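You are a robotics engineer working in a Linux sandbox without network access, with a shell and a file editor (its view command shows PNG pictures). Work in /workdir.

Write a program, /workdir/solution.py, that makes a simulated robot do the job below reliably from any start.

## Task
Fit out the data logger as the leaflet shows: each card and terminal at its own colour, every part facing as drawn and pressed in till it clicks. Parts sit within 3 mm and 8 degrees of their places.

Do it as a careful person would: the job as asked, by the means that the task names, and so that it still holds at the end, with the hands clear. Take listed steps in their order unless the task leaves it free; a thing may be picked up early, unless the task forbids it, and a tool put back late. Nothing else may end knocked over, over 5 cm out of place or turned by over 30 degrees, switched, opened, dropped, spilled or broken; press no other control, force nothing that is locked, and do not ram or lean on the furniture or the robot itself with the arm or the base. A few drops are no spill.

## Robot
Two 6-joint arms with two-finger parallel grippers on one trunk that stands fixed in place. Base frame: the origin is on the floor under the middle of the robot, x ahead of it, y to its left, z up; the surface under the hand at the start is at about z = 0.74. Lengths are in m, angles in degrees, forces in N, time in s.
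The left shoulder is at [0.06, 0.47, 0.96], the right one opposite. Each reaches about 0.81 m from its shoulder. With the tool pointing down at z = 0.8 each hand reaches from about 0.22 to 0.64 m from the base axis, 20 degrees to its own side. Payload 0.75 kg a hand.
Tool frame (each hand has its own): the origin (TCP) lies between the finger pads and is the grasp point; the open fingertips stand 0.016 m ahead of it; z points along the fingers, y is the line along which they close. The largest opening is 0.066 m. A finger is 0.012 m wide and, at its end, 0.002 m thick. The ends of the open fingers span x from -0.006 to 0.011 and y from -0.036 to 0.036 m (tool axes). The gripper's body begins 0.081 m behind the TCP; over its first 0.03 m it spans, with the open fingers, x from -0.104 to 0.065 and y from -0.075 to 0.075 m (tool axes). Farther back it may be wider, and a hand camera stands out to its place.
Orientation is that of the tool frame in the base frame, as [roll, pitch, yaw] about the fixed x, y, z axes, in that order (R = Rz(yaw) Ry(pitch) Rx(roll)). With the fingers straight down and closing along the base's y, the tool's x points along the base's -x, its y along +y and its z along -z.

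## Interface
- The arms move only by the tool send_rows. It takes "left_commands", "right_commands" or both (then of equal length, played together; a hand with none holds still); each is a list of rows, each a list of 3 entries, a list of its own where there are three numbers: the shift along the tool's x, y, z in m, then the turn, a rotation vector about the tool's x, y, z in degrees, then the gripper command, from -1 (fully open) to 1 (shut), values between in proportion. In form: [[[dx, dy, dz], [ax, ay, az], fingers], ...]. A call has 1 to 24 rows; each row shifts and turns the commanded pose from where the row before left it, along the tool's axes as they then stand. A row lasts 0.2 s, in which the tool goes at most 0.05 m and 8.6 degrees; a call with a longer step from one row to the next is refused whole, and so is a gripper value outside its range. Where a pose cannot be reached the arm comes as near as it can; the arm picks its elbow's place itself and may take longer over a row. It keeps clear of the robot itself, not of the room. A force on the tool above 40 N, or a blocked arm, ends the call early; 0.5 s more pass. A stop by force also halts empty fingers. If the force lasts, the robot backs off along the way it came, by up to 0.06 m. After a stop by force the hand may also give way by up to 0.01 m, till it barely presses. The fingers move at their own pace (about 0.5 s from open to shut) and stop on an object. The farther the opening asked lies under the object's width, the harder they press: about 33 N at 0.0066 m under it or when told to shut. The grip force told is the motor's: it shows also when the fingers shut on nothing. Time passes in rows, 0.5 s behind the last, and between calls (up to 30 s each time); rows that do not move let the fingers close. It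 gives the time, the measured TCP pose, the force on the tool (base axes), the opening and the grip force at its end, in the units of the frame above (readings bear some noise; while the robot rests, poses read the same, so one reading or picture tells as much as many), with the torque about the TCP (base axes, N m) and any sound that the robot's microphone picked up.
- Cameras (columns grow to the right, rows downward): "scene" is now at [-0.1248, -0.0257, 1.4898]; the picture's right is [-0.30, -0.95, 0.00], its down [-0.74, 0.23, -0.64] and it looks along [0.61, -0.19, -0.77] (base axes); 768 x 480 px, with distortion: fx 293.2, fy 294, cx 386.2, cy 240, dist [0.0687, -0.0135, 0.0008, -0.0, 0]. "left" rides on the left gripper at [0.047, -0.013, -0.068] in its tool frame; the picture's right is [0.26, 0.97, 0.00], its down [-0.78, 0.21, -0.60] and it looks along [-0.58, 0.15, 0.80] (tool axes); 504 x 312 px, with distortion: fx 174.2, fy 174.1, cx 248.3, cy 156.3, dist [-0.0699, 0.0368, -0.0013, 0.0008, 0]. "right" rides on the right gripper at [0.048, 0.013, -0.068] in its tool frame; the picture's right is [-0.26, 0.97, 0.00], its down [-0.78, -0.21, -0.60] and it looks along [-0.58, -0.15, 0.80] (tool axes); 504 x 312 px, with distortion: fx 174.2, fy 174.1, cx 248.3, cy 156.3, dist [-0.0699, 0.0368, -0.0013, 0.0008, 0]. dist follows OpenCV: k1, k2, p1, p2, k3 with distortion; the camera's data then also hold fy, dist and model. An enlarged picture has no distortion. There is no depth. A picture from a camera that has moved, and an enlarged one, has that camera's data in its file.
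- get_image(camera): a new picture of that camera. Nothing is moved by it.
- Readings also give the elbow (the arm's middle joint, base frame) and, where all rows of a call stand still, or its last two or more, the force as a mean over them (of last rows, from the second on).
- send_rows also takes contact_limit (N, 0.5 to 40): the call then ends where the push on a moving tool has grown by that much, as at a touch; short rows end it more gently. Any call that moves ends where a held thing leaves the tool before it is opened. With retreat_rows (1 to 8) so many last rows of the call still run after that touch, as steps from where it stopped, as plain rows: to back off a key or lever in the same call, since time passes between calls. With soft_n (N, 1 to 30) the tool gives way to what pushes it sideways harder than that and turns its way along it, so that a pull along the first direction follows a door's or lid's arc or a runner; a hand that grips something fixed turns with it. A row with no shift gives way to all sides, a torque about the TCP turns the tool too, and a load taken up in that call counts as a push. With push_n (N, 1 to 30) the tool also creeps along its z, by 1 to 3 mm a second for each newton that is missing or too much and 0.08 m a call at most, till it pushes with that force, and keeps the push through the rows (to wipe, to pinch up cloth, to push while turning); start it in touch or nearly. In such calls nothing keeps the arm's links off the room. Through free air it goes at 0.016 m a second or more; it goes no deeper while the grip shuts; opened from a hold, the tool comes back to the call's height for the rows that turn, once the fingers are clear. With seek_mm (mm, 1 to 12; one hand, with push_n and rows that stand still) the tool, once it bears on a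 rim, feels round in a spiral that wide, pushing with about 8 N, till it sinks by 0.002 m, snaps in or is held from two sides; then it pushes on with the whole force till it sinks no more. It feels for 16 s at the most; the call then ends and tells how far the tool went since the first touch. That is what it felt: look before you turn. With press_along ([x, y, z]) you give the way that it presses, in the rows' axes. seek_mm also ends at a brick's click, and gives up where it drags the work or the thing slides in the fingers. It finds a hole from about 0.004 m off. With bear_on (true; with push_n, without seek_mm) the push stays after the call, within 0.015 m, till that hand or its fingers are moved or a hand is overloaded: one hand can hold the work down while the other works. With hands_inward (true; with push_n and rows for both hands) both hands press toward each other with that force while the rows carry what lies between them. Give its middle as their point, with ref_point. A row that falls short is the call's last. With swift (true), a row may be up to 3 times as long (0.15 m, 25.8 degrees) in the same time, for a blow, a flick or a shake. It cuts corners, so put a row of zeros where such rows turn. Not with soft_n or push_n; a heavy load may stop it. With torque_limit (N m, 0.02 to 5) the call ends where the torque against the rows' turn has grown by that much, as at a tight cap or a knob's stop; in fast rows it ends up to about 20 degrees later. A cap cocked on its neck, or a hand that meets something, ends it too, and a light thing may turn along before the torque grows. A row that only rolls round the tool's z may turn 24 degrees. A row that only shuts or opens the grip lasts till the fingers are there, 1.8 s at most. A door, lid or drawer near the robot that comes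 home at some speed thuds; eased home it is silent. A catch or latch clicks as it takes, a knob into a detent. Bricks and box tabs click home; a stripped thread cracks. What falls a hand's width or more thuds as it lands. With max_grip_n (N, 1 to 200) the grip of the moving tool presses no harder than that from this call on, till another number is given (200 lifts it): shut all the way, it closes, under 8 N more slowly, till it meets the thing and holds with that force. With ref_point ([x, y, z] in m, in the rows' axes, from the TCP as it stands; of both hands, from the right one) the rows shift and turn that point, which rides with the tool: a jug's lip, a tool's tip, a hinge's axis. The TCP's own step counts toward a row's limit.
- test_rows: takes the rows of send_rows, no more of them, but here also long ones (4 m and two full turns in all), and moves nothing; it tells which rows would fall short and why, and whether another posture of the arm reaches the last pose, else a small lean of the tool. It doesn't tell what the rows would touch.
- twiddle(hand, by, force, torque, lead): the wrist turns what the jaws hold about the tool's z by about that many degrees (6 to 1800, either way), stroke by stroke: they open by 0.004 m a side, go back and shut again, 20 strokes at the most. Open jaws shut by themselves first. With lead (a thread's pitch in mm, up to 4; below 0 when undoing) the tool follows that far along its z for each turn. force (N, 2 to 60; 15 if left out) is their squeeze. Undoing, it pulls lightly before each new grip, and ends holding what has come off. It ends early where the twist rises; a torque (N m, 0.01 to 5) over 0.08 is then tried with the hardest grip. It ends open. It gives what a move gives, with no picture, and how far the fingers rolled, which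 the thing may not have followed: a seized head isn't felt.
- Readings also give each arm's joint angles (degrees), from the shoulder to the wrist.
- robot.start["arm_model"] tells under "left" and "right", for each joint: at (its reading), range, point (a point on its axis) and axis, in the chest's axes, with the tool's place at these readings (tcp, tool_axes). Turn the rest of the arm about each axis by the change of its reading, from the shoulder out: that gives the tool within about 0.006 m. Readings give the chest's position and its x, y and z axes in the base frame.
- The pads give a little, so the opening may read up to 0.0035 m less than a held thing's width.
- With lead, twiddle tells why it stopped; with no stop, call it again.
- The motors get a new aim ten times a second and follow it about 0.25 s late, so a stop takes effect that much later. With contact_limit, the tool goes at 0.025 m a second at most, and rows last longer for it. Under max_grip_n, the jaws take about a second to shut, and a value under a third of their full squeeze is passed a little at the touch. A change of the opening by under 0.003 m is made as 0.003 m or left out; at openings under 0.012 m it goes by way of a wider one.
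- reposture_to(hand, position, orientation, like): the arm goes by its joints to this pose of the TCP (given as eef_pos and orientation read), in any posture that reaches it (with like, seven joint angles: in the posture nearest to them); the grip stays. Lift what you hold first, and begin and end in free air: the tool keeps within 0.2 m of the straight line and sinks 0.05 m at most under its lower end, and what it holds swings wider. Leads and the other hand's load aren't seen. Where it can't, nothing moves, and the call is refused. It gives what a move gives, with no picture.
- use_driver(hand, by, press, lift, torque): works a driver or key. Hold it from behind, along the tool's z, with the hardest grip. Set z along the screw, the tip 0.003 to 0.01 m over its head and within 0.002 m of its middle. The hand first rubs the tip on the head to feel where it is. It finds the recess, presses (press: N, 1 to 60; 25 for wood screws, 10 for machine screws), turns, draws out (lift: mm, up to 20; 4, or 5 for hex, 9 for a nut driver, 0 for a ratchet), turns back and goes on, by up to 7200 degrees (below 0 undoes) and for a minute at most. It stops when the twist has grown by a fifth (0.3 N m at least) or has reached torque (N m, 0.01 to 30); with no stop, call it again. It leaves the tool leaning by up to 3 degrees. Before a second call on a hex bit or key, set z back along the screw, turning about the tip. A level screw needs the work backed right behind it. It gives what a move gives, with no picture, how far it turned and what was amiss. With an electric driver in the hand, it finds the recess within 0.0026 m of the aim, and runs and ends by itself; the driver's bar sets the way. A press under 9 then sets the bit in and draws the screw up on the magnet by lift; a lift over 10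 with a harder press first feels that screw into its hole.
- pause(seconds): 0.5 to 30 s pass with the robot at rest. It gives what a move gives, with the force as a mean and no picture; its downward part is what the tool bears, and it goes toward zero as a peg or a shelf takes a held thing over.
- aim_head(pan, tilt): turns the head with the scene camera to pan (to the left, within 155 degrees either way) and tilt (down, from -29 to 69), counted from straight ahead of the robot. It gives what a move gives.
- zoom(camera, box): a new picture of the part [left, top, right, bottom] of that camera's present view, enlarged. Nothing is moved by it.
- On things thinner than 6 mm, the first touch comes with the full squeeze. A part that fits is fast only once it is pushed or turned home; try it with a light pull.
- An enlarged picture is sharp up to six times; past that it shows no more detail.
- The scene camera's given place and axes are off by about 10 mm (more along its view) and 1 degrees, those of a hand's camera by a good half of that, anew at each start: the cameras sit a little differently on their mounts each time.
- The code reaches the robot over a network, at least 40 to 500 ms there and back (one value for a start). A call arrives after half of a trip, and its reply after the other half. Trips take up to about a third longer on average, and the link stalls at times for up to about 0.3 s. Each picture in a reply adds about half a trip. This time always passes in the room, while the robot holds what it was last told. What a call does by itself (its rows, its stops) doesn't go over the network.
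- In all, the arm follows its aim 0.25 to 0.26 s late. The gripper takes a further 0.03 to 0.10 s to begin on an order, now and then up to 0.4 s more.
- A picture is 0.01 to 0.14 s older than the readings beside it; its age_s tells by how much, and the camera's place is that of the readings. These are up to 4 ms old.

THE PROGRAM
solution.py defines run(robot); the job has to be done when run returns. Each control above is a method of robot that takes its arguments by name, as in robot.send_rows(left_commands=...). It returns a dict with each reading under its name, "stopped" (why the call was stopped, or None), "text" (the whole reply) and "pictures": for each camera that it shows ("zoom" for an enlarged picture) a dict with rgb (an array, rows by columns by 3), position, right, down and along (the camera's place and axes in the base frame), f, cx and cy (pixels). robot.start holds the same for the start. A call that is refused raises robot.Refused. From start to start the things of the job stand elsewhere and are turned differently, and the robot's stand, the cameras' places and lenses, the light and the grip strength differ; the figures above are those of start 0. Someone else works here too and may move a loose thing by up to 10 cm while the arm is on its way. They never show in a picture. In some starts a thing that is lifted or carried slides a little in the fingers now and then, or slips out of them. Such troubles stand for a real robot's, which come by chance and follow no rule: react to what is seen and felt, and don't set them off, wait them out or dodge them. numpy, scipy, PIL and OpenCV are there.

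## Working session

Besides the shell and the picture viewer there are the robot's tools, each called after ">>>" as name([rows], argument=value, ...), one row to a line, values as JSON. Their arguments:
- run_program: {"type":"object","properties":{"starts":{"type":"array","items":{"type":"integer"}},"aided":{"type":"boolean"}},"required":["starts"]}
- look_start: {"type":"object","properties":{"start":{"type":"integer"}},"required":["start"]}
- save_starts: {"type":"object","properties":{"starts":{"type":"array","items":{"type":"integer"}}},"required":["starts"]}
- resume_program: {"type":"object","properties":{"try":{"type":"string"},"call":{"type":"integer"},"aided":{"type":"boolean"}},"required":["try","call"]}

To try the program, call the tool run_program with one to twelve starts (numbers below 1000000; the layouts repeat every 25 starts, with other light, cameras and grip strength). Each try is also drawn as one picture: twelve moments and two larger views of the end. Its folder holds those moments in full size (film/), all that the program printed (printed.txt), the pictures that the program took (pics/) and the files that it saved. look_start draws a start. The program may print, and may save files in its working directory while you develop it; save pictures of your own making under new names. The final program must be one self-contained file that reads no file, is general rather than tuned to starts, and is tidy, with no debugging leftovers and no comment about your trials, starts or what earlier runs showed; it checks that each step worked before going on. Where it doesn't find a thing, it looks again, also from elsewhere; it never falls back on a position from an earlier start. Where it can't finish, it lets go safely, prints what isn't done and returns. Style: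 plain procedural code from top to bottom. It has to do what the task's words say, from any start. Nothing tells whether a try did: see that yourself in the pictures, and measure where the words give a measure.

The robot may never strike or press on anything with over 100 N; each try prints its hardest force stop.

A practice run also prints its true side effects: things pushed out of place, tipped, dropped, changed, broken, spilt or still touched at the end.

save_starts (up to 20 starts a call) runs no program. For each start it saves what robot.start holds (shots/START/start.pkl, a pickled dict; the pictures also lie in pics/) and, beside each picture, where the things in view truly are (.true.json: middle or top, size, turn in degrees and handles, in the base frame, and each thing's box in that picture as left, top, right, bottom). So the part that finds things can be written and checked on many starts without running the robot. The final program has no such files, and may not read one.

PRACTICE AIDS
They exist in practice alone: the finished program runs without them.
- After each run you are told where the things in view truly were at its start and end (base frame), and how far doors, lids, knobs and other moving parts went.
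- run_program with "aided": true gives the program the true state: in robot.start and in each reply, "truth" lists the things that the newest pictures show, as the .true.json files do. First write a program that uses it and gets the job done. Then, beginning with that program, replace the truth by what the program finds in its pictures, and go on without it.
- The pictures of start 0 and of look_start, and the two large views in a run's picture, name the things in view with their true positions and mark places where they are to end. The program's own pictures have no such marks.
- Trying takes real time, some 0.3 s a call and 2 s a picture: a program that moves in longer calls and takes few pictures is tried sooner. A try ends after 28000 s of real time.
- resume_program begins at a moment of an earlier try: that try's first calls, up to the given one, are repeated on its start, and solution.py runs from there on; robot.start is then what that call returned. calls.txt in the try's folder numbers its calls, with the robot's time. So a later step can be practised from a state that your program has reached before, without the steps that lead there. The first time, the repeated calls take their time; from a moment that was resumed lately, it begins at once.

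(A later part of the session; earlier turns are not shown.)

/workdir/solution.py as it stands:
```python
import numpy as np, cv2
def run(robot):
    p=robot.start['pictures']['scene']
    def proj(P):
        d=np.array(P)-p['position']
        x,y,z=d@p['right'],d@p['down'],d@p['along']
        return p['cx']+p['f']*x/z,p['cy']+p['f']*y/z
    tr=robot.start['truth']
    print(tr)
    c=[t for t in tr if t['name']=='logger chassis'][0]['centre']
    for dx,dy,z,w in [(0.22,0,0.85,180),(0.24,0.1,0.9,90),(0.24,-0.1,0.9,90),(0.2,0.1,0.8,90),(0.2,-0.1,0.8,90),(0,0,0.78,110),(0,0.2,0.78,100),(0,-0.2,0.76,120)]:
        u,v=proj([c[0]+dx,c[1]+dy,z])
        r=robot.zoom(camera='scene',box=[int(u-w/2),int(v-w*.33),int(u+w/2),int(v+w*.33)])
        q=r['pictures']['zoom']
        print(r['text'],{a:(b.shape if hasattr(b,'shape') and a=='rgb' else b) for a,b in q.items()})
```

View /workdir/runs/003_start0/pics/001_zoom.png

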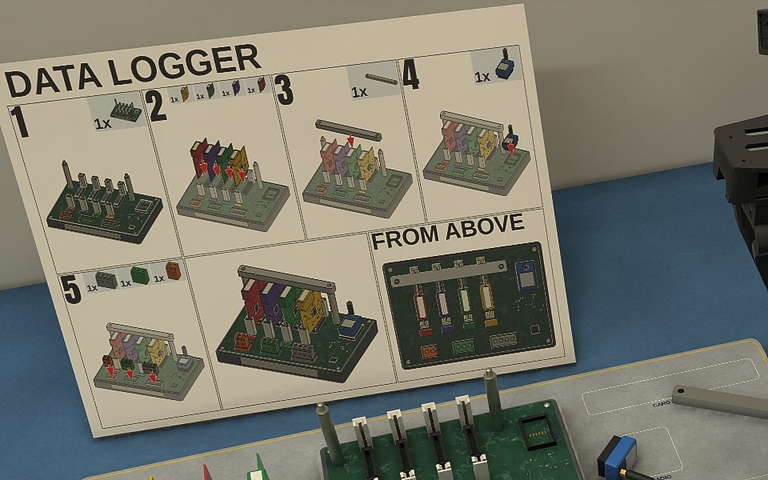

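View /workdir/runs/003_start0/pics/002_zoom.png

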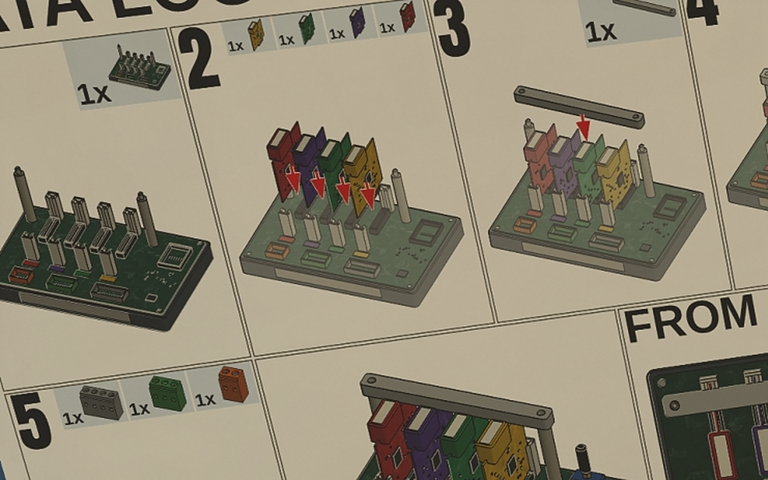

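View /workdir/runs/003_start0/pics/003_zoom.png

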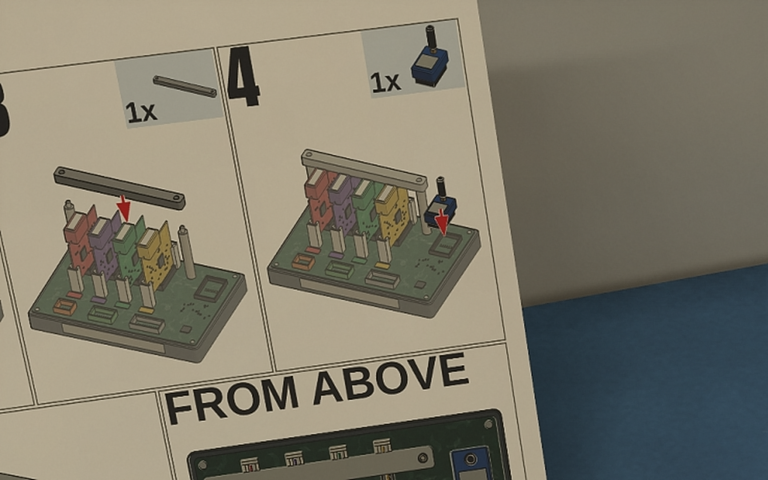

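View /workdir/runs/003_start0/pics/005_zoom.png

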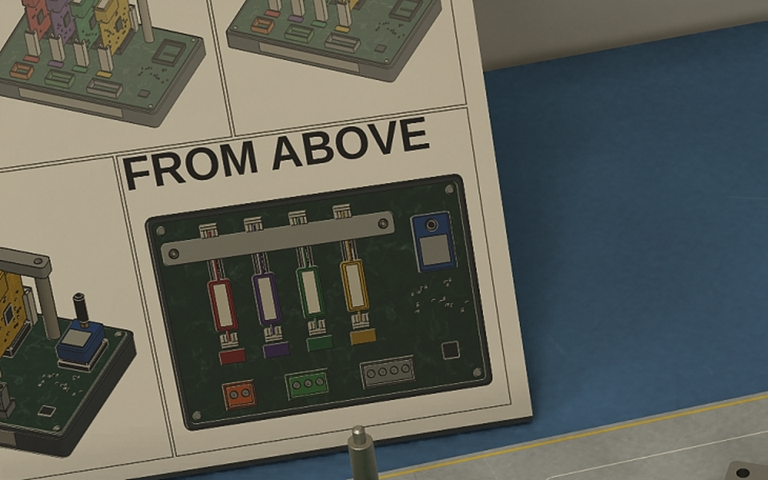

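View /workdir/runs/003_start0/pics/006_zoom.png

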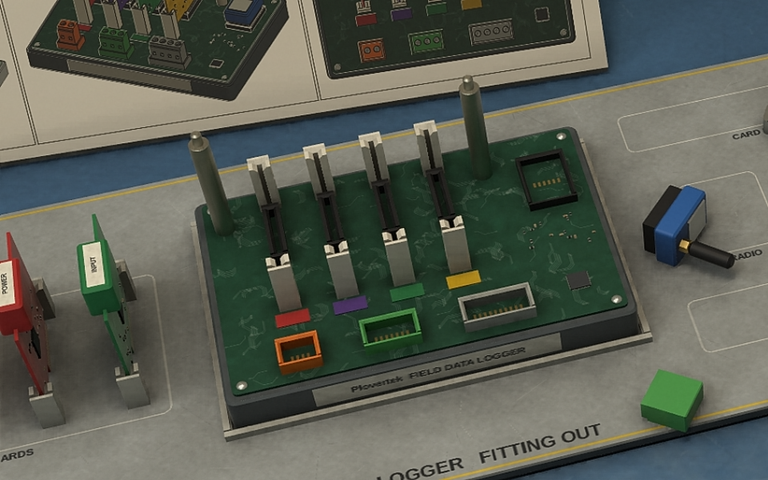

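View /workdir/runs/003_start0/pics/007_zoom.png

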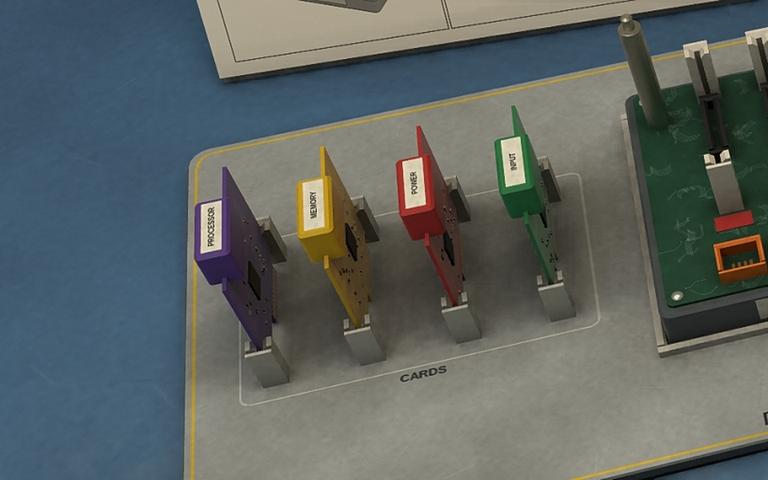

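View /workdir/runs/003_start0/pics/008_zoom.png

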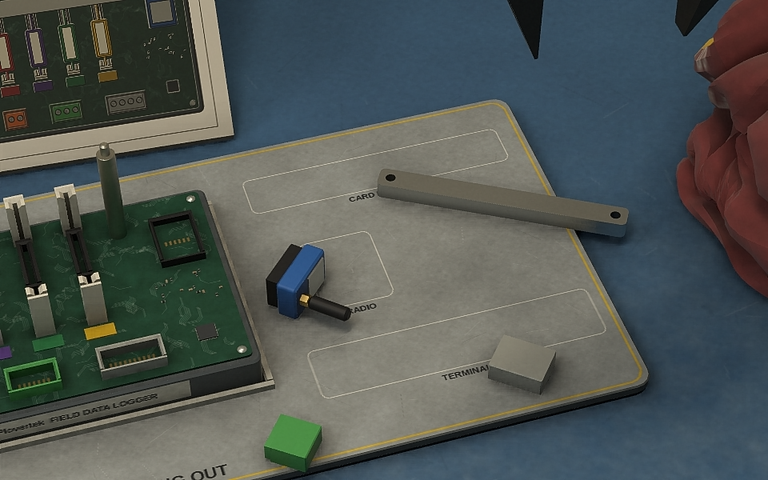

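View /workdir/runs/003_start0/film.png

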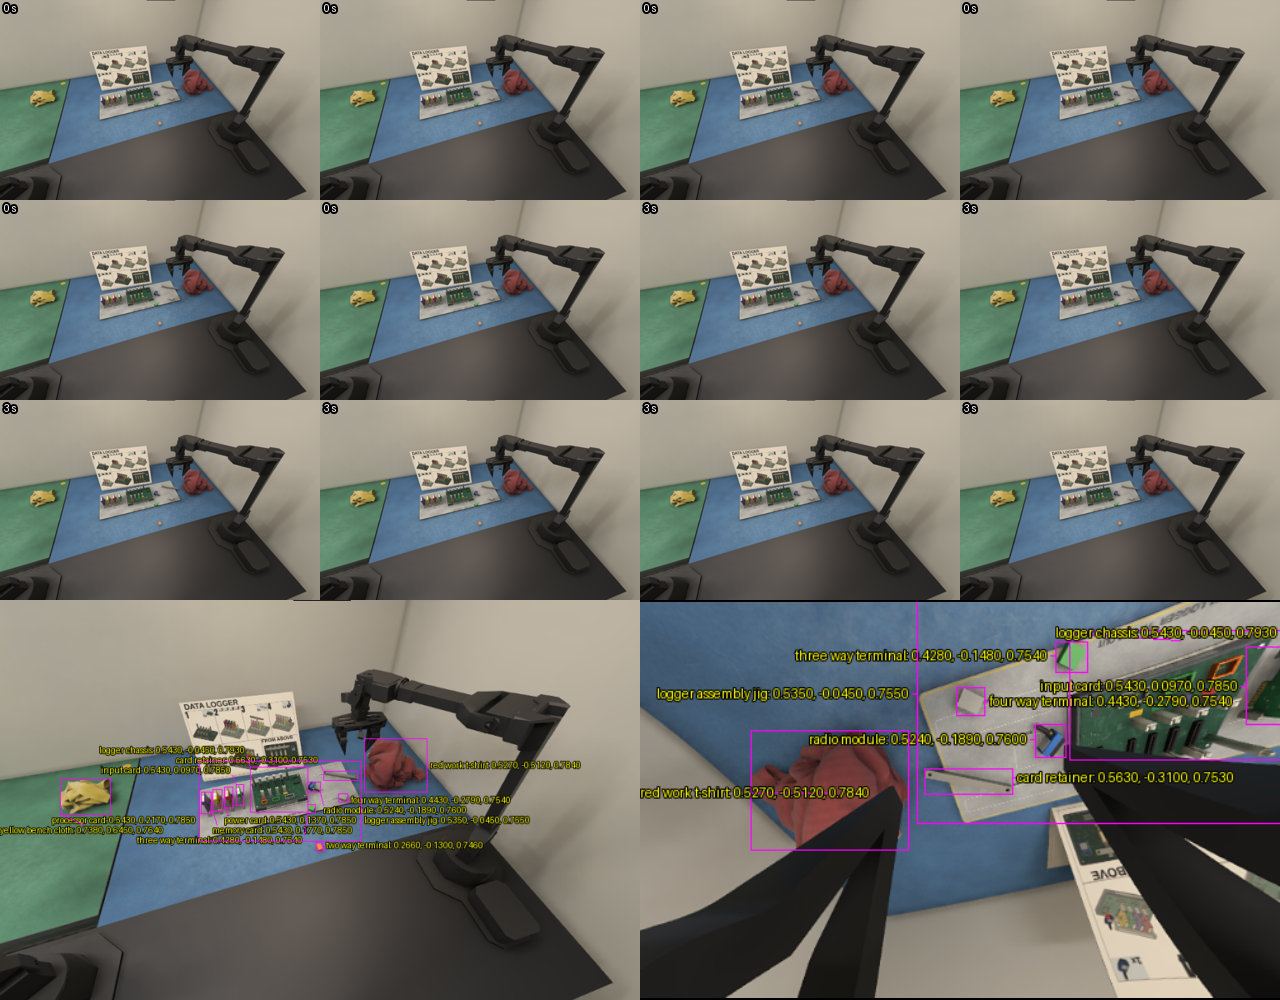

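```bash
mkdir -p /workdir/dev && cd /workdir/dev && cat > base0.py <<'EOF'
import numpy as np, cv2, pickle
from scipy.spatial.transform import Rotation as Rot
def rotv(v): return Rot.from_rotvec(np.radians(v)).as_matrix()
def vrot(R): return np.degrees(Rot.from_matrix(R).as_rotvec())
def pose(R=np.eye(3),p=(0,0,0)):
    T=np.eye(4);T[:3,:3]=R;T[:3,3]=p;return T
inv=np.linalg.inv
DOWN=np.diag([-1.,1,-1])
def orient(yaw=0,lean=0,flip=False):
    R=rotv([0,0,yaw])@rotv([0,-lean,0])@DOWN
    return R@rotv([0,0,180]) if flip else R
def read(r,h):
    return pose(Rot.from_euler('xyz',r[h+'_orientation'],degrees=True).as_matrix(),r[h+'_eef_pos'])
S={}
LOG=[]
def begin(robot):
    S['robot']=robot;S['r']=robot.start
    S['cmd']={h:read(robot.start,h) for h in('left','right')}
    S['grip']={'left':-1,'right':-1}
def rows_to(A,B,g,step=0.03,ang=7,hold=0):
    d=B[:3,3]-A[:3,3];w=vrot(A[:3,:3].T@B[:3,:3])
    n=max(1,int(np.ceil(max(np.linalg.norm(d)/step,np.linalg.norm(w)/ang))))
    rows=[]
    for i in range(n):
        R=A[:3,:3]@rotv(w*i/n)
        rows.append([(R.T@d/n).tolist(),(w/n).tolist(),g])
    return rows+[[[0,0,0],[0,0,0],g]]*hold
def move(h,T,g=None,step=0.03,ang=7,hold=0,**kw):
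    if g is not None:S['grip'][h]=g
    rows=rows_to(S['cmd'][h],T,S['grip'][h],step,ang,hold)
    for i in range(0,len(rows),24):
        r=S['robot'].send_rows(**{h+'_commands':rows[i:i+24]},**kw);S['r']=r
        if r['stopped']:print('STOP',r['stopped']);break
    S['cmd'][h]=T.copy()
    return r
def show(h,tag=''):
    r=S['r'];M=read(r,h);C=S['cmd'][h]
    print(tag,'t',r['t'],'p',M[:3,3].round(4),'err mm',((M[:3,3]-C[:3,3])*1e3).round(1),'deg',vrot(M[:3,:3]@C[:3,:3].T).round(1),'F',r[h+'_force'],'q',r[h+'_joint angles'],'w',r[h+'_gripper_width'],r['stopped'])
def proj(p,P):
    d=np.array(P)-p['position']
    x,y,z=d@p['right'],d@p['down'],d@p['along']
    if 'dist' in p:
        k=p['dist'];r2=(x*x+y*y)/z**2;s=1+k[0]*r2+k[1]*r2*r2
    else:s=1
    return p['cx']+p['f']*x/z*s,p['cy']+p['f']*y/z*s
def zoom_at(cam,p,P,w):
    u,v=proj(p,P);H,W=p['rgb'].shape[:2];h=w*H/W
    u=np.clip(u,w/2,W-w/2);v=np.clip(v,h/2,H-h/2)
    return S['robot'].zoom(camera=cam,box=[int(u-w/2),int(v-h/2),int(u+w/2),int(v+h/2)])
EOF
cat > e1.py <<'EOF'
def run(robot):
    begin(robot)
    h='right'
    r=move(h,S['cmd'][h],hold=2);show(h,'zero');print(r['text']);print(r.keys(),r['pictures'].keys())
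    r=move(h,S['cmd'][h],hold=2);show(h,'zero')
    r=move(h,pose(orient(0,0),[0.42,-0.25,0.88]));show(h,'a')
    r=move(h,S['cmd'][h],hold=2);show(h,'zero')
    r=move(h,S['cmd'][h],hold=2);show(h,'zero')
    for i in range(6):
        T=S['cmd'][h].copy();T[2,3]+=0.001
        r=move(h,T);show(h,'up1')
    for i in range(6):
        T=S['cmd'][h].copy();T[1,3]+=0.001
        r=move(h,T);show(h,'y1')
    for i in range(6):
        T=S['cmd'][h].copy();T[0,3]+=0.001
        r=move(h,T);show(h,'x1')
    r=robot.get_image(camera='right');print(r['text'],r.keys())
    sc=robot.start['pictures']['scene']
    zoom_at('scene',sc,[0.42,-0.25,0.96],190)
    r=move(h,pose(orient(90,0),[0.42,-0.25,0.88]));show(h,'a')
    zoom_at('scene',sc,[0.42,-0.25,0.96],190)
    r=move(h,pose(orient(0,50),[0.50,-0.05,0.88]));show(h,'b')
    zoom_at('scene',sc,[0.42,-0.05,0.92],190)
    robot.get_image(camera='right')
    r=move(h,pose(orient(30,30),[0.48,-0.08,0.88]));show(h,'b')
    robot.get_image(camera='right')
    print(robot.test_rows(right_commands=[[[0,0,0.2],[0,0,0],-1]])['text'])
    print(robot.pause(seconds=0.5)['text'])
EOF
cat base0.py e1.py > ../solution.py
```

```text
(no output)
```

>>> run_program(starts=[0], aided=true)

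```text
start 0: the program ran to its end; ended at 37 s after 34 calls; force stops 0; side effects: none; picture: runs/004_start0/film.png
truly, at the start (base frame, m): power card middle [0.543, 0.137, 0.785], turned -90.0 degrees; processor card middle [0.543, 0.217, 0.785], turned -90.0 degrees; input card middle [0.543, 0.097, 0.785], turned -90.0 degrees; memory card middle [0.543, 0.177, 0.785], turned -90.0 degrees; card retainer middle [0.563, -0.31, 0.753], turned -121.0 degrees; radio module middle [0.524, -0.189, 0.76], turned 52.0 degrees; two way terminal middle [0.266, -0.13, 0.746], turned -87.0 degrees; three way terminal middle [0.428, -0.148, 0.754], turned 142.0 degrees; four way terminal middle [0.443, -0.279, 0.754], turned 50.0 degrees; red work t-shirt middle [0.527, -0.512, 0.784], its own corners (two of the hem, then the upper outer ends) [[0.433, -0.52, 0.743], [0.537, -0.494, 0.742], [0.446, -0.637, 0.752], [0.459, -0.453, 0.741]], the middle of its top edge [0.636, -0.544, 0.744], 12% lying open; logger chassis middle [0.543, -0.045, 0.793], turned -90.0 degrees; logger assembly jig middle [0.535, -0.045, 0.755], turned -90.0 degrees; yellow bench cloth middle [0.738, 0.645, 0.764], its own corners [[0.802, 0.673, 0.742], [0.807, 0.585, 0.761], [0.679, 0.571, 0.754], [0.803, 0.756, 0.741]], 17% lying open
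truly, at the end (base frame, m): power card middle [0.543, 0.137, 0.785], turned -90.0 degrees; processor card middle [0.543, 0.217, 0.785], turned -90.0 degrees; input card middle [0.543, 0.097, 0.785], turned -90.0 degrees; memory card middle [0.543, 0.177, 0.785], turned -90.0 degrees; card retainer middle [0.563, -0.31, 0.753], turned -121.0 degrees; radio module middle [0.524, -0.189, 0.76], turned 52.0 degrees; two way terminal middle [0.266, -0.13, 0.746], turned -87.0 degrees; three way terminal middle [0.428, -0.148, 0.754], turned 142.0 degrees; four way terminal middle [0.443, -0.279, 0.754], turned 50.0 degrees; logger chassis middle [0.543, -0.045, 0.793], turned -90.0 degrees; logger assembly jig middle [0.535, -0.045, 0.755], turned -90.0 degrees; data logger leaflet middle [0.784, 0.025, 0.873], turned -94.0 degrees; yellow bench cloth middle [0.738, 0.645, 0.764], its own corners [[0.802, 0.673, 0.742], [0.807, 0.585, 0.761], [0.679, 0.571, 0.754], [0.803, 0.756, 0.741]], 17% lying open; red work t-shirt middle [0.527, -0.512, 0.784], its own corners (two of the hem, then the upper outer ends) [[0.433, -0.52, 0.743], [0.537, -0.494, 0.742], [0.446, -0.637, 0.752], [0.459, -0.453, 0.741]], the middle of its top edge [0.636, -0.544, 0.744], 12% lying open
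t 18.7 p [ 0.4191 -0.246   0.8869] err mm [-0.9 -2.   0.9] deg [-0.2  0.2  0. ] F [-4.5, -2.1, -0.8] q [32.0, 19.6, 0.0, 97.3, 0.0, 63.3, 31.9] w 0.0659 None
x1 t 19.7 p [ 0.4198 -0.2458  0.887 ] err mm [-1.2 -1.8  1. ] deg [-0.1  0.2  0. ] F [-5.6, -2.5, 0.0] q [32.0, 19.7, 0.0, 97.2, 0.0, 63.4, 31.9] w 0.0659 None
x1 t 20.6 p [ 0.42   -0.2456  0.887 ] err mm [-2.  -1.6  1. ] deg [-0.1  0.1  0. ] F [-4.2, -3.4, 0.5] q [32.0, 19.7, 0.0, 97.1, 0.0, 63.4, 31.9] w 0.0659 None
x1 t 21.6 p [ 0.4216 -0.2446  0.8869] err mm [-1.4 -0.6  0.9] deg [-0.1  0.  -0. ] F [-5.2, -2.7, -0.1] q [32.0, 20.0, 0.0, 96.8, 0.0, 63.4, 31.9] w 0.0659 None
x1 t 22.6 p [ 0.4223 -0.244   0.8869] err mm [-1.7  0.   0.9] deg [-0.1  0.  -0. ] F [-5.9, -3.0, -0.3] q [32.0, 20.2, 0.0, 96.5, 0.0, 63.5, 32.0] w 0.0659 None
x1 t 23.5 p [ 0.4232 -0.2443  0.8867] err mm [-1.8 -0.3  0.7] deg [-0.1  0.  -0.1] F [-5.8, -3.2, -1.1] q [31.9, 20.2, 0.0, 96.4, 0.0, 63.5, 32.0] w 0.0659 None
x1 t 24.4 p [ 0.4243 -0.2441  0.8861] err mm [-1.7 -0.1  0.1] deg [-0.1  0.1 -0.1] F [-5.2, -3.7, -1.4] q [31.8, 20.5, 0.0, 96.1, 0.0, 63.6, 31.9] w 0.0659 None
taken dict_keys(['stopped', 'text', 'taken', 'truth', 'pictures'])
a t 28.5 p [ 0.421  -0.2491  0.8775] err mm [ 1.   0.9 -2.5] deg [-0.2  0.2 -0.3] F [5.1, 2.9, 0.2] q [31.5, 20.5, 0.0, 98.0, -0.1, 61.9, -58.2] w 0.0659 None
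b t 32.7 p [ 0.5003 -0.0525  0.8791] err mm [ 0.3 -2.5 -0.9] deg [-0.5  0.4  0.1] F [-4.1, -5.9, 1.3] q [55.4, 41.0, 0.0, 76.5, -59.0, 47.2, 91.5] w 0.0659 None
b t 35.4 p [ 0.4811 -0.0802  0.8672] err mm [  1.1  -0.2 -12.8] deg [-1.1  0.5 -0.3] F [5.3, 5.1, -2.2] q [45.7, 33.1, 0.0, 84.1, -14.3, 35.8, 25.4] w 0.0659 None
every row is in reach
t: 37.3
left_eef_pos: [0.3638, 0.6644, 0.957]
left_orientation: [-179.0, -1.5, -179.9]
left_force: [0.0, 0.1, 0.0]
left_mean force: [-0.33, -0.3, 0.0]
left_torque: [0.03, -0.01, -0.01]
left_gripper_width: 0.0659
left_grasp_force: 0.0
left_joint angles: [-32.6, 4.6, 0.0, 104.4, 0.0, 72.9, -32.5]
left_elbow: [0.1299, 0.5151, 1.2538]
right_eef_pos: [0.4798, -0.0797, 0.8673]
right_orientation: [-179.3, 28.9, -149.6]
right_force: [4.3, 6.5, -2.1]
right_mean force: [5.11, 5.57, -1.89]
right_torque: [-0.03, 0.03, 0.01]
right_gripper_width: 0.0659
right_grasp_force: 0.0
right_joint angles: [45.7, 33.0, 0.0, 84.2, -13.7, 35.8, 24.6]
right_elbow: [0.2092, -0.317, 1.179]
chest position: [-0.0002, -0.0001, 0.9599]
chest axes: [[1.0, 0.0, 0.0], [0.0, 1.0, 0.0], [0.0, 0.0, 1.0]]
head pan, tilt: [-17.4, 50.5]
```

```bash
cd /workdir/runs/004_start0; cat printed.txt | grep -v '^left_\|^right_' | head -24 | cut -c1-220; ls pics | grep png
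```

```text
zero t 1.3 p [ 0.4236 -0.2974  1.0062] err mm [-0.3 -0.1  0. ] deg [-0.   0.1 -0. ] F [-2.3, -0.5, -1.7] q [25.4, 9.6, 0.0, 88.1, 0.0, 83.3, 25.2] w 0.0659 None
t: 1.3
right joints allow a turn about the tool's z of: [150.0, -200.0]
chest position: [-0.0002, -0.0001, 0.9599]
chest axes: [[1.0, 0.0, 0.0], [0.0, 1.0, 0.0], [0.0, 0.0, 1.0]]
head pan, tilt: [-17.4, 50.5]
dict_keys(['stopped', 'text', 't', 'left_eef_pos', 'left_orientation', 'left_force', 'left_mean force', 'left_torque', 'left_gripper_width', 'left_grasp_force', 'left_joint angles', 'left_elbow', 'right_eef_pos', 'right_
zero t 2.7 p [ 0.4237 -0.2974  1.0063] err mm [-0.2 -0.1  0.1] deg [-0.   0.1 -0. ] F [-1.1, -1.6, 0.0] q [25.4, 9.6, 0.0, 88.1, 0.0, 83.3, 25.2] w 0.0659 None
a t 4.4 p [ 0.4229 -0.2493  0.8863] err mm [2.9 0.7 6.3] deg [ 0.3 -0.4  0.1] F [1.3, 1.2, 1.8] q [31.3, 19.5, 0.0, 97.6, 0.0, 62.4, 31.2] w 0.0659 None
zero t 5.8 p [ 0.4231 -0.2492  0.8856] err mm [3.1 0.8 5.6] deg [ 0.2 -0.4  0.1] F [1.5, 0.7, 2.9] q [31.3, 19.6, 0.0, 97.7, 0.0, 62.3, 31.2] w 0.0659 None
zero t 7.1 p [ 0.4229 -0.2493  0.8852] err mm [2.9 0.7 5.2] deg [ 0.2 -0.4  0.1] F [0.2, -0.6, 1.3] q [31.3, 19.6, 0.0, 97.7, 0.0, 62.3, 31.2] w 0.0659 None
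up1 t 8.1 p [ 0.4227 -0.2494  0.8849] err mm [2.7 0.6 3.9] deg [ 0.2 -0.4  0.1] F [0.0, -0.3, 1.1] q [31.3, 19.6, 0.0, 97.8, 0.0, 62.3, 31.2] w 0.0659 None
up1 t 9.0 p [ 0.4226 -0.2495  0.8847] err mm [2.6 0.5 2.7] deg [ 0.2 -0.3  0.1] F [-0.3, 1.0, 0.8] q [31.3, 19.6, 0.0, 97.8, 0.0, 62.3, 31.2] w 0.0659 None
up1 t 10.0 p [ 0.4223 -0.2497  0.8846] err mm [2.3 0.3 1.6] deg [ 0.1 -0.2  0.1] F [0.0, -0.2, 0.3] q [31.3, 19.6, 0.0, 97.8, 0.0, 62.4, 31.2] w 0.0659 None
up1 t 11.0 p [ 0.4215 -0.2499  0.8847] err mm [1.5 0.1 0.7] deg [-0.  -0.1 -0. ] F [1.4, 2.0, -0.3] q [31.3, 19.6, 0.0, 97.8, 0.0, 62.6, 31.2] w 0.0659 None
up1 t 11.9 p [ 0.421  -0.2504  0.8845] err mm [ 1.  -0.4 -0.5] deg [-0.1  0.1  0. ] F [-0.3, 1.2, -0.3] q [31.3, 19.6, 0.0, 97.8, 0.0, 62.7, 31.2] w 0.0659 None
up1 t 13.0 p [ 0.421  -0.2505  0.8845] err mm [ 1.  -0.5 -1.5] deg [-0.1  0.1  0. ] F [1.2, 0.8, -1.2] q [31.3, 19.6, 0.0, 97.8, 0.0, 62.7, 31.2] w 0.0659 None
y1 t 13.9 p [ 0.4202 -0.2504  0.8846] err mm [ 0.2 -1.4 -1.4] deg [-0.2  0.3  0. ] F [-2.6, -1.9, -1.0] q [31.4, 19.6, 0.0, 97.8, 0.0, 63.0, 31.3] w 0.0659 None
y1 t 14.9 p [ 0.4201 -0.2501  0.8847] err mm [ 0.1 -2.1 -1.3] deg [-0.2  0.3  0. ] F [-1.1, -0.3, -1.3] q [31.4, 19.6, 0.0, 97.8, 0.0, 63.0, 31.4] w 0.0659 None
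y1 t 15.8 p [ 0.4192 -0.2486  0.8848] err mm [-0.8 -1.6 -1.2] deg [-0.2  0.3  0. ] F [-1.5, -0.6, 0.1] q [31.7, 19.6, 0.0, 97.8, 0.0, 63.0, 31.6] w 0.0659 None
y1 t 16.8 p [ 0.4186 -0.2479  0.8849] err mm [-1.4 -1.9 -1.1] deg [-0.2  0.3  0. ] F [-2.6, -2.1, -1.4] q [31.8, 19.6, 0.0, 97.8, 0.0, 63.0, 31.8] w 0.0659 None
y1 t 17.7 p [ 0.4191 -0.2465  0.8864] err mm [-0.9 -1.5  0.4] deg [-0.2  0.2  0. ] F [-4.3, -3.0, -1.7] q [31.9, 19.6, 0.0, 97.4, 0.0, 63.2, 31.9] w 0.0659 None
y1 t 18.7 p [ 0.4191 -0.246   0.8869] err mm [-0.9 -2.   0.9] deg [-0.2  0.2  0. ] F [-4.5, -2.1, -0.8] q [32.0, 19.6, 0.0, 97.3, 0.0, 63.3, 31.9] w 0.0659 None
x1 t 19.7 p [ 0.4198 -0.2458  0.887 ] err mm [-1.2 -1.8  1. ] deg [-0.1  0.2  0. ] F [-5.6, -2.5, 0.0] q [32.0, 19.7, 0.0, 97.2, 0.0, 63.4, 31.9] w 0.0659 None
000_left.png
000_right.png
000_scene.png
028_right.png
029_zoom.png
032_zoom.png
034_zoom.png
035_right.png
038_right.png
```

View /workdir/runs/004_start0/pics/029_zoom.png

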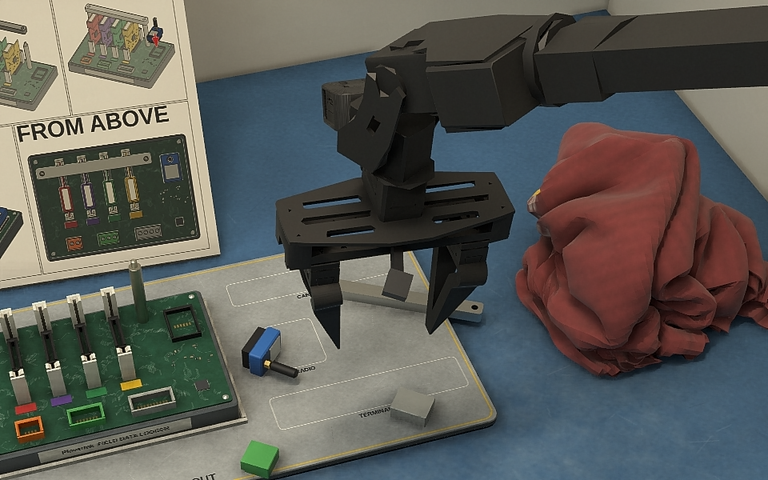

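View /workdir/runs/004_start0/pics/032_zoom.png

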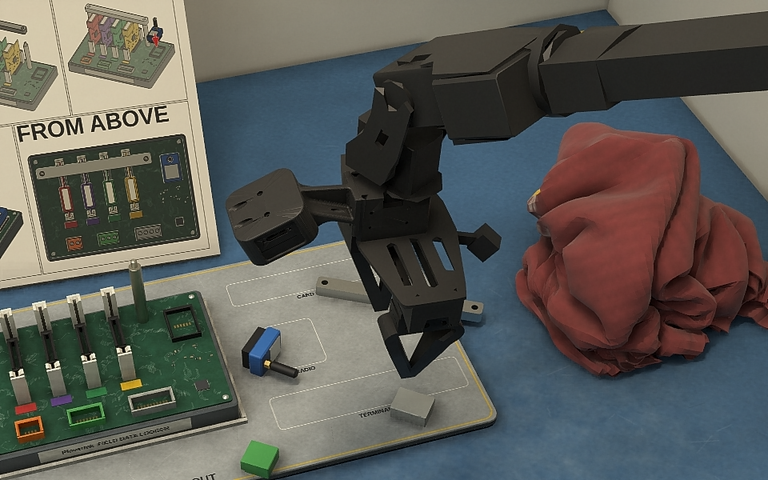

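View /workdir/runs/004_start0/pics/034_zoom.png

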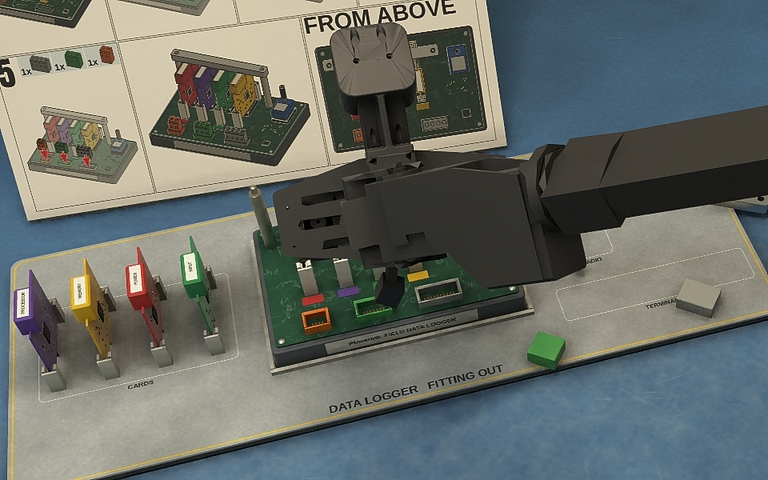

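View /workdir/runs/004_start0/pics/035_right.png

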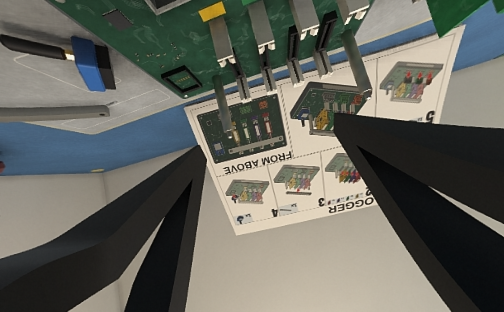

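View /workdir/runs/004_start0/pics/028_right.png

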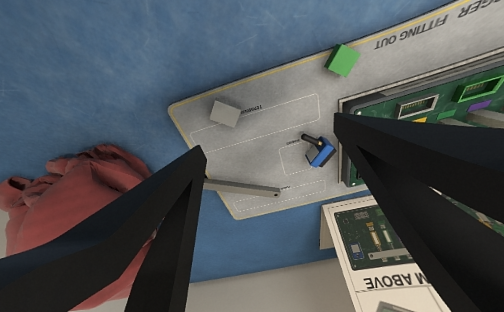

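```bash
cd /workdir/dev && cat >> base0.py <<'EOF'
def shots(h,pts,w=126,tag=''):
    """full picture + zooms; logs everything"""
    p=S['robot'].get_image(camera=h)['pictures'][h]
    LOG.append(dict(tag=tag,cam=h,pic=p,r={k:v for k,v in S['r'].items() if k not in('pictures','text')}))
    for P in pts:
        q=zoom_at(h,p,P[:3],P[3] if len(P)>3 else w)['pictures']['zoom']
        LOG.append(dict(tag=tag,cam=h,pic=q,r=LOG[-1]['r']))
def save(): pickle.dump(LOG,open('log.pkl','wb'))
EOF
cat > e2.py <<'EOF'
def run(robot):
    begin(robot)
    h='right'
    c=np.array([0.543,-0.045,0.77])
    def go(T,h='right'):
        move(h,T,hold=3);show(h)
    go(pose(orient(60,0),[0.42,-0.2,0.95]))
    go(pose(orient(150,0),[0.42,-0.2,0.95]))
    go(pose(orient(10,45,True),[0.53,-0.07,0.91]))
    shots(h,[[*c,300],[0.5,-0.045,0.77,170],[0.56,-0.03,0.79,170],[0.58,-0.12,0.77,100]],tag='top')
    go(pose(orient(10,45,True),[0.49,-0.07,0.85]))
    shots(h,[[0.495,0.01,0.77,100],[0.495,-0.04,0.77,100],[0.495,-0.09,0.77,120],[0.53,-0.03,0.79,150]],tag='top2')
    go(pose(orient(10,30,True),[0.50,-0.19,0.84]))
    shots(h,[[0.524,-0.189,0.76,130],[0.58,-0.12,0.77,100],[0.55,-0.05,0.79,170]],tag='radio')
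    go(pose(orient(150,0),[0.42,-0.2,0.9]))
    go(pose(orient(90,30),[0.53,-0.16,0.85]))
    shots(h,[[0.55,-0.05,0.79,200],[0.524,-0.189,0.76,130]],tag='side')
    go(pose(orient(0,0),[0.42,-0.2,0.9]))
    go(pose(orient(0,40),[0.46,-0.05,0.82]))
    shots(h,[[0.52,-0.045,0.78,260],[0.495,0.01,0.77,100],[0.495,-0.08,0.77,120]],tag='front')
    go(pose(orient(0,0),[0.35,-0.3,0.95]))
    h='left'
    go(pose(orient(0,0),[0.45,0.35,0.95]),h)
    go(pose(orient(-90,30),[0.54,0.27,0.84]),h)
    shots(h,[[0.543,0.217,0.785,200]],tag='cardside')
    go(pose(orient(0,0),[0.45,0.25,0.92]),h)
    go(pose(orient(0,45),[0.48,0.16,0.84]),h)
    shots(h,[[0.543,0.157,0.785,200],[0.51,0.157,0.765,120]],tag='cardfront')
    go(pose(orient(-30,30),[0.48,0.08,0.86]),h)
    shots(h,[[0.543,0.097,0.785,200],[0.55,-0.01,0.79,150]],tag='c3')
    go(pose(orient(0,30),[0.48,0.04,0.86]),h)
    shots(h,[[0.543,0.097,0.785,200]],tag='c4')
    save()
EOF
cat base0.py e2.py > ../solution.py
```

```text
(no output)
```

>>> run_program(starts=[0])

```text
start 0: the program ran to its end; ended at 62 s after 47 calls; force stops 0; side effects: none; picture: runs/005_start0/film.png
truly, at the start (base frame, m): power card middle [0.543, 0.137, 0.785], turned -90.0 degrees; processor card middle [0.543, 0.217, 0.785], turned -90.0 degrees; input card middle [0.543, 0.097, 0.785], turned -90.0 degrees; memory card middle [0.543, 0.177, 0.785], turned -90.0 degrees; card retainer middle [0.563, -0.31, 0.753], turned -121.0 degrees; radio module middle [0.524, -0.189, 0.76], turned 52.0 degrees; two way terminal middle [0.266, -0.13, 0.746], turned -87.0 degrees; three way terminal middle [0.428, -0.148, 0.754], turned 142.0 degrees; four way terminal middle [0.443, -0.279, 0.754], turned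 50.0 degrees; red work t-shirt middle [0.527, -0.512, 0.784], its own corners (two of the hem, then the upper outer ends) [[0.433, -0.52, 0.743], [0.537, -0.494, 0.742], [0.446, -0.637, 0.752], [0.459, -0.453, 0.741]], the middle of its top edge [0.636, -0.544, 0.744], 12% lying open; logger chassis middle [0.543, -0.045, 0.793], turned -90.0 degrees; logger assembly jig middle [0.535, -0.045, 0.755], turned -90.0 degrees; yellow bench cloth middle [0.738, 0.645, 0.764], its own corners [[0.802, 0.673, 0.742], [0.807, 0.585, 0.761], [0.679, 0.571, 0.754], [0.803, 0.756, 0.741]], 17% lying open
truly, at the end (base frame, m): power card middle [0.543, 0.137, 0.785], turned -90.0 degrees; processor card middle [0.543, 0.217, 0.785], turned -90.0 degrees; input card middle [0.543, 0.097, 0.785], turned -90.0 degrees; memory card middle [0.543, 0.177, 0.785], turned -90.0 degrees; card retainer middle [0.563, -0.31, 0.753], turned -121.0 degrees; radio module middle [0.524, -0.189, 0.76], turned 52.0 degrees; two way terminal middle [0.266, -0.13, 0.746], turned -87.0 degrees; three way terminal middle [0.428, -0.148, 0.754], turned 142.0 degrees; four way terminal middle [0.443, -0.279, 0.754], turned 50.0 degrees; logger chassis middle [0.543, -0.045, 0.793], turned -90.0 degrees; logger assembly jig middle [0.535, -0.045, 0.755], turned -90.0 degrees; data logger leaflet middle [0.784, 0.025, 0.873], turned -94.0 degrees; red work t-shirt middle [0.527, -0.512, 0.784], its own corners (two of the hem, then the upper outer ends) [[0.433, -0.52, 0.743], [0.537, -0.494, 0.742], [0.446, -0.637, 0.752], [0.459, -0.453, 0.741]], the middle of its top edge [0.636, -0.544, 0.744], 12% lying open
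mm [-1.  -1.6  0.2] deg [-0.3 -0.2 -0.2] F [-5.3, -3.7, -2.5] q [36.9, 19.7, 0.0, 84.2, -0.4, 76.2, -22.8] w 0.0659 None
 t 7.0 p [ 0.4203 -0.201   0.9505] err mm [ 0.3 -1.   0.5] deg [-0.2 -0.3 -0.3] F [-4.4, -2.6, -1.2] q [36.9, 19.9, 0.0, 83.9, -0.3, 76.1, -112.8] w 0.0659 None
 t 10.2 p [ 0.5294 -0.0737  0.9094] err mm [-0.6 -3.7 -0.6] deg [-0.4  0.1 -0.4] F [-2.9, -3.2, 1.7] q [48.5, 35.6, 0.0, 77.6, -45.7, 38.6, -111.8] w 0.0659 None
 t 14.1 p [ 0.494  -0.069   0.8538] err mm [4.  1.  3.8] deg [ 0.2 -0.5 -0.2] F [0.8, 1.3, 1.6] q [52.1, 37.3, 0.0, 86.9, -59.6, 33.8, -92.7] w 0.0659 None
 t 18.2 p [ 0.5011 -0.1903  0.8326] err mm [ 1.1 -0.3 -7.4] deg [-0.7  0.7 -0.2] F [2.2, 2.8, -2.6] q [37.5, 29.3, 0.0, 98.9, -29.1, 28.8, -129.7] w 0.0659 None
 t 22.7 p [ 0.4168 -0.2036  0.8889] err mm [ -3.2  -3.6 -11.1] deg [-1.2  1.1  0.5] F [0.6, 0.2, -3.8] q [36.9, 24.0, 0.0, 89.8, -0.3, 67.8, -113.5] w 0.0659 None
 t 26.1 p [ 0.5283 -0.1619  0.8495] err mm [-1.7 -1.9 -0.5] deg [-0.6  0.2  0.4] F [-6.1, -3.7, 1.4] q [24.1, 40.9, 0.0, 73.5, 32.3, 57.5, -82.1] w 0.0659 None
 t 31.4 p [ 0.4182 -0.2025  0.889 ] err mm [ -1.8  -2.5 -11. ] deg [-1.1  1.1  0. ] F [0.6, 0.4, -3.7] q [36.8, 24.3, 0.0, 89.3, -0.2, 68.0, 36.8] w 0.0659 None
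 t 33.9 p [ 0.4614 -0.053   0.8218] err mm [ 1.4 -3.   1.8] deg [-0.3 -0.  -0.1] F [-3.4, -4.7, 2.2] q [56.9, 43.0, 0.0, 80.1, -50.1, 44.9, 89.9] w 0.0659 None
 t 39.0 p [ 0.3513 -0.2989  0.9463] err mm [ 1.3  1.1 -3.7] deg [-0.2 -0.2 -0.2] F [4.3, 3.4, -0.4] q [30.6, 0.1, 0.0, 112.2, -0.3, 67.6, 30.9] w 0.0659 None
 t 42.5 p [0.4477 0.3527 0.9501] err mm [-2.3  2.7  0.1] deg [ 0.5  0.1 -0.1] F [-4.3, 0.9, -1.0] q [17.1, 11.9, 0.0, 95.9, -0.5, 72.5, 17.1] w 0.0659 None
 t 46.7 p [0.5382 0.2731 0.8377] err mm [-1.8  3.1 -2.3] deg [1.  0.1 0.1] F [-5.8, 0.6, 1.7] q [11.8, 37.2, 0.0, 82.8, 33.8, 58.4, -95.8] w 0.0659 None
 t 51.6 p [0.4486 0.2529 0.907 ] err mm [ -1.4   2.9 -13. ] deg [ 1.4  1.  -0. ] F [0.4, 0.2, -2.5] q [29.5, 22.6, 0.0, 88.3, -0.7, 70.7, 29.6] w 0.0659 None
 t 54.4 p [0.4821 0.163  0.8388] err mm [ 2.1  3.  -1.2] deg [ 0.8 -0.3  0.2] F [-1.0, 1.4, 2.1] q [47.8, 30.3, 0.0, 104.0, -71.7, 34.3, 105.8] w 0.0659 None
 t 57.8 p [0.4795 0.0843 0.8548] err mm [-0.5  4.3 -5.2] deg [ 1.1 -0.2 -0. ] F [-4.5, 4.0, 0.8] q [45.6, 33.4, 0.0, 86.5, -15.9, 32.7, 26.5] w 0.0659 None
 t 61.3 p [0.4814 0.0467 0.8531] err mm [ 1.4  6.7 -6.9] deg [ 1.1 -0.2  0.2] F [-2.9, 6.0, 0.1] q [53.1, 44.7, 0.0, 66.0, -30.3, 55.0, 67.4] w 0.0659 None
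```

```bash
cd /workdir/runs/005_start0; ls; mkdir -p /workdir/v; cat > /workdir/dev/sheet.py <<'EOF'
import pickle,sys,cv2,numpy as np
def sheet(ims,out,cols=3,scale=1,rot=False):
    h=max(i.shape[0] for i in ims);w=max(i.shape[1] for i in ims)
    rows=(len(ims)+cols-1)//cols
    S=np.zeros((rows*h,cols*w,3),np.uint8)
    for k,i in enumerate(ims):
        if rot:i=i[::-1,::-1]
        S[k//cols*h:k//cols*h+i.shape[0],k%cols*w:k%cols*w+i.shape[1]]=i
    if scale!=1:S=cv2.resize(S,None,fx=scale,fy=scale,interpolation=cv2.INTER_AREA if scale<1 else cv2.INTER_CUBIC)
    cv2.imwrite(out,S[...,::-1])
if __name__=='__main__':
    L=pickle.load(open(sys.argv[1],'rb'))
    idx=eval(sys.argv[2])
    sheet([L[i]['pic']['rgb'] for i in idx],'/workdir/v/s.png',int(sys.argv[3]) if len(sys.argv)>3 else 3,float(sys.argv[4]) if len(sys.argv)>4 else 1)
EOF
python3 -c "
import pickle
L=pickle.load(open('log.pkl','rb'))
for i,l in enumerate(L):print(i,l['tag'],l['pic']['rgb'].shape,l['pic']['f'])
"; python3 /workdir/dev/sheet.py log.pkl "range(9)"
```

```text
calls.txt
film
film.png
log.pkl
pics
printed.txt
solution.py
0 top (312, 504, 3) 174.2
1 top (313, 504, 3) 282.8
2 top (313, 504, 3) 501.8
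3 top (313, 504, 3) 504.8
4 top (313, 504, 3) 857.5
5 top2 (312, 504, 3) 174.2
6 top2 (313, 504, 3) 851.3
7 top2 (313, 504, 3) 866.7
8 top2 (313, 504, 3) 718.2
9 top2 (313, 504, 3) 569.8
10 radio (312, 504, 3) 174.2
11 radio (313, 504, 3) 662.8
12 radio (313, 504, 3) 832.6
13 radio (313, 504, 3) 500.6
14 side (312, 504, 3) 174.2
15 side (313, 504, 3) 427.4
16 side (313, 504, 3) 648.7
17 front (312, 504, 3) 174.2
18 front (313, 504, 3) 326.7
19 front (313, 504, 3) 840.1
20 front (313, 504, 3) 712.2
21 cardside (312, 504, 3) 174.2
22 cardside (313, 504, 3) 426.6
23 cardfront (312, 504, 3) 174.2
24 cardfront (313, 504, 3) 425.3
25 cardfront (313, 504, 3) 691.9
26 c3 (312, 504, 3) 174.2
27 c3 (313, 504, 3) 426.0
28 c3 (313, 504, 3) 567.3
29 c4 (312, 504, 3) 174.2
30 c4 (313, 504, 3) 425.8
```

View /workdir/v/s.png

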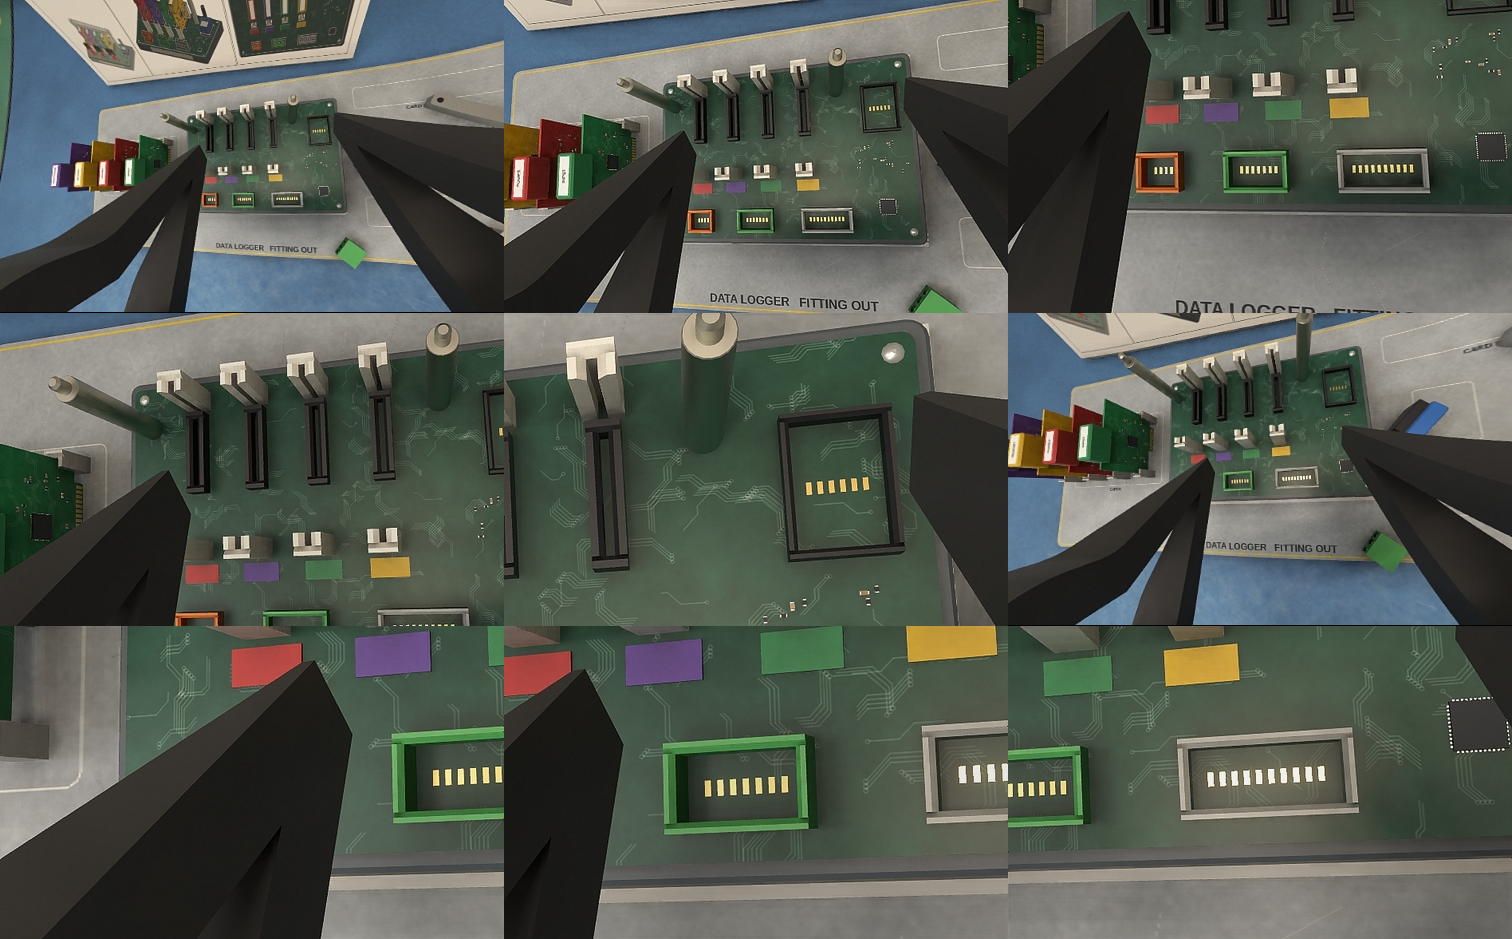

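```bash
cd /workdir/runs/005_start0; python3 /workdir/dev/sheet.py log.pkl "[9,11,13,15,16,18,19,20,22,24,25,27]"
```

```text
(no output)
```

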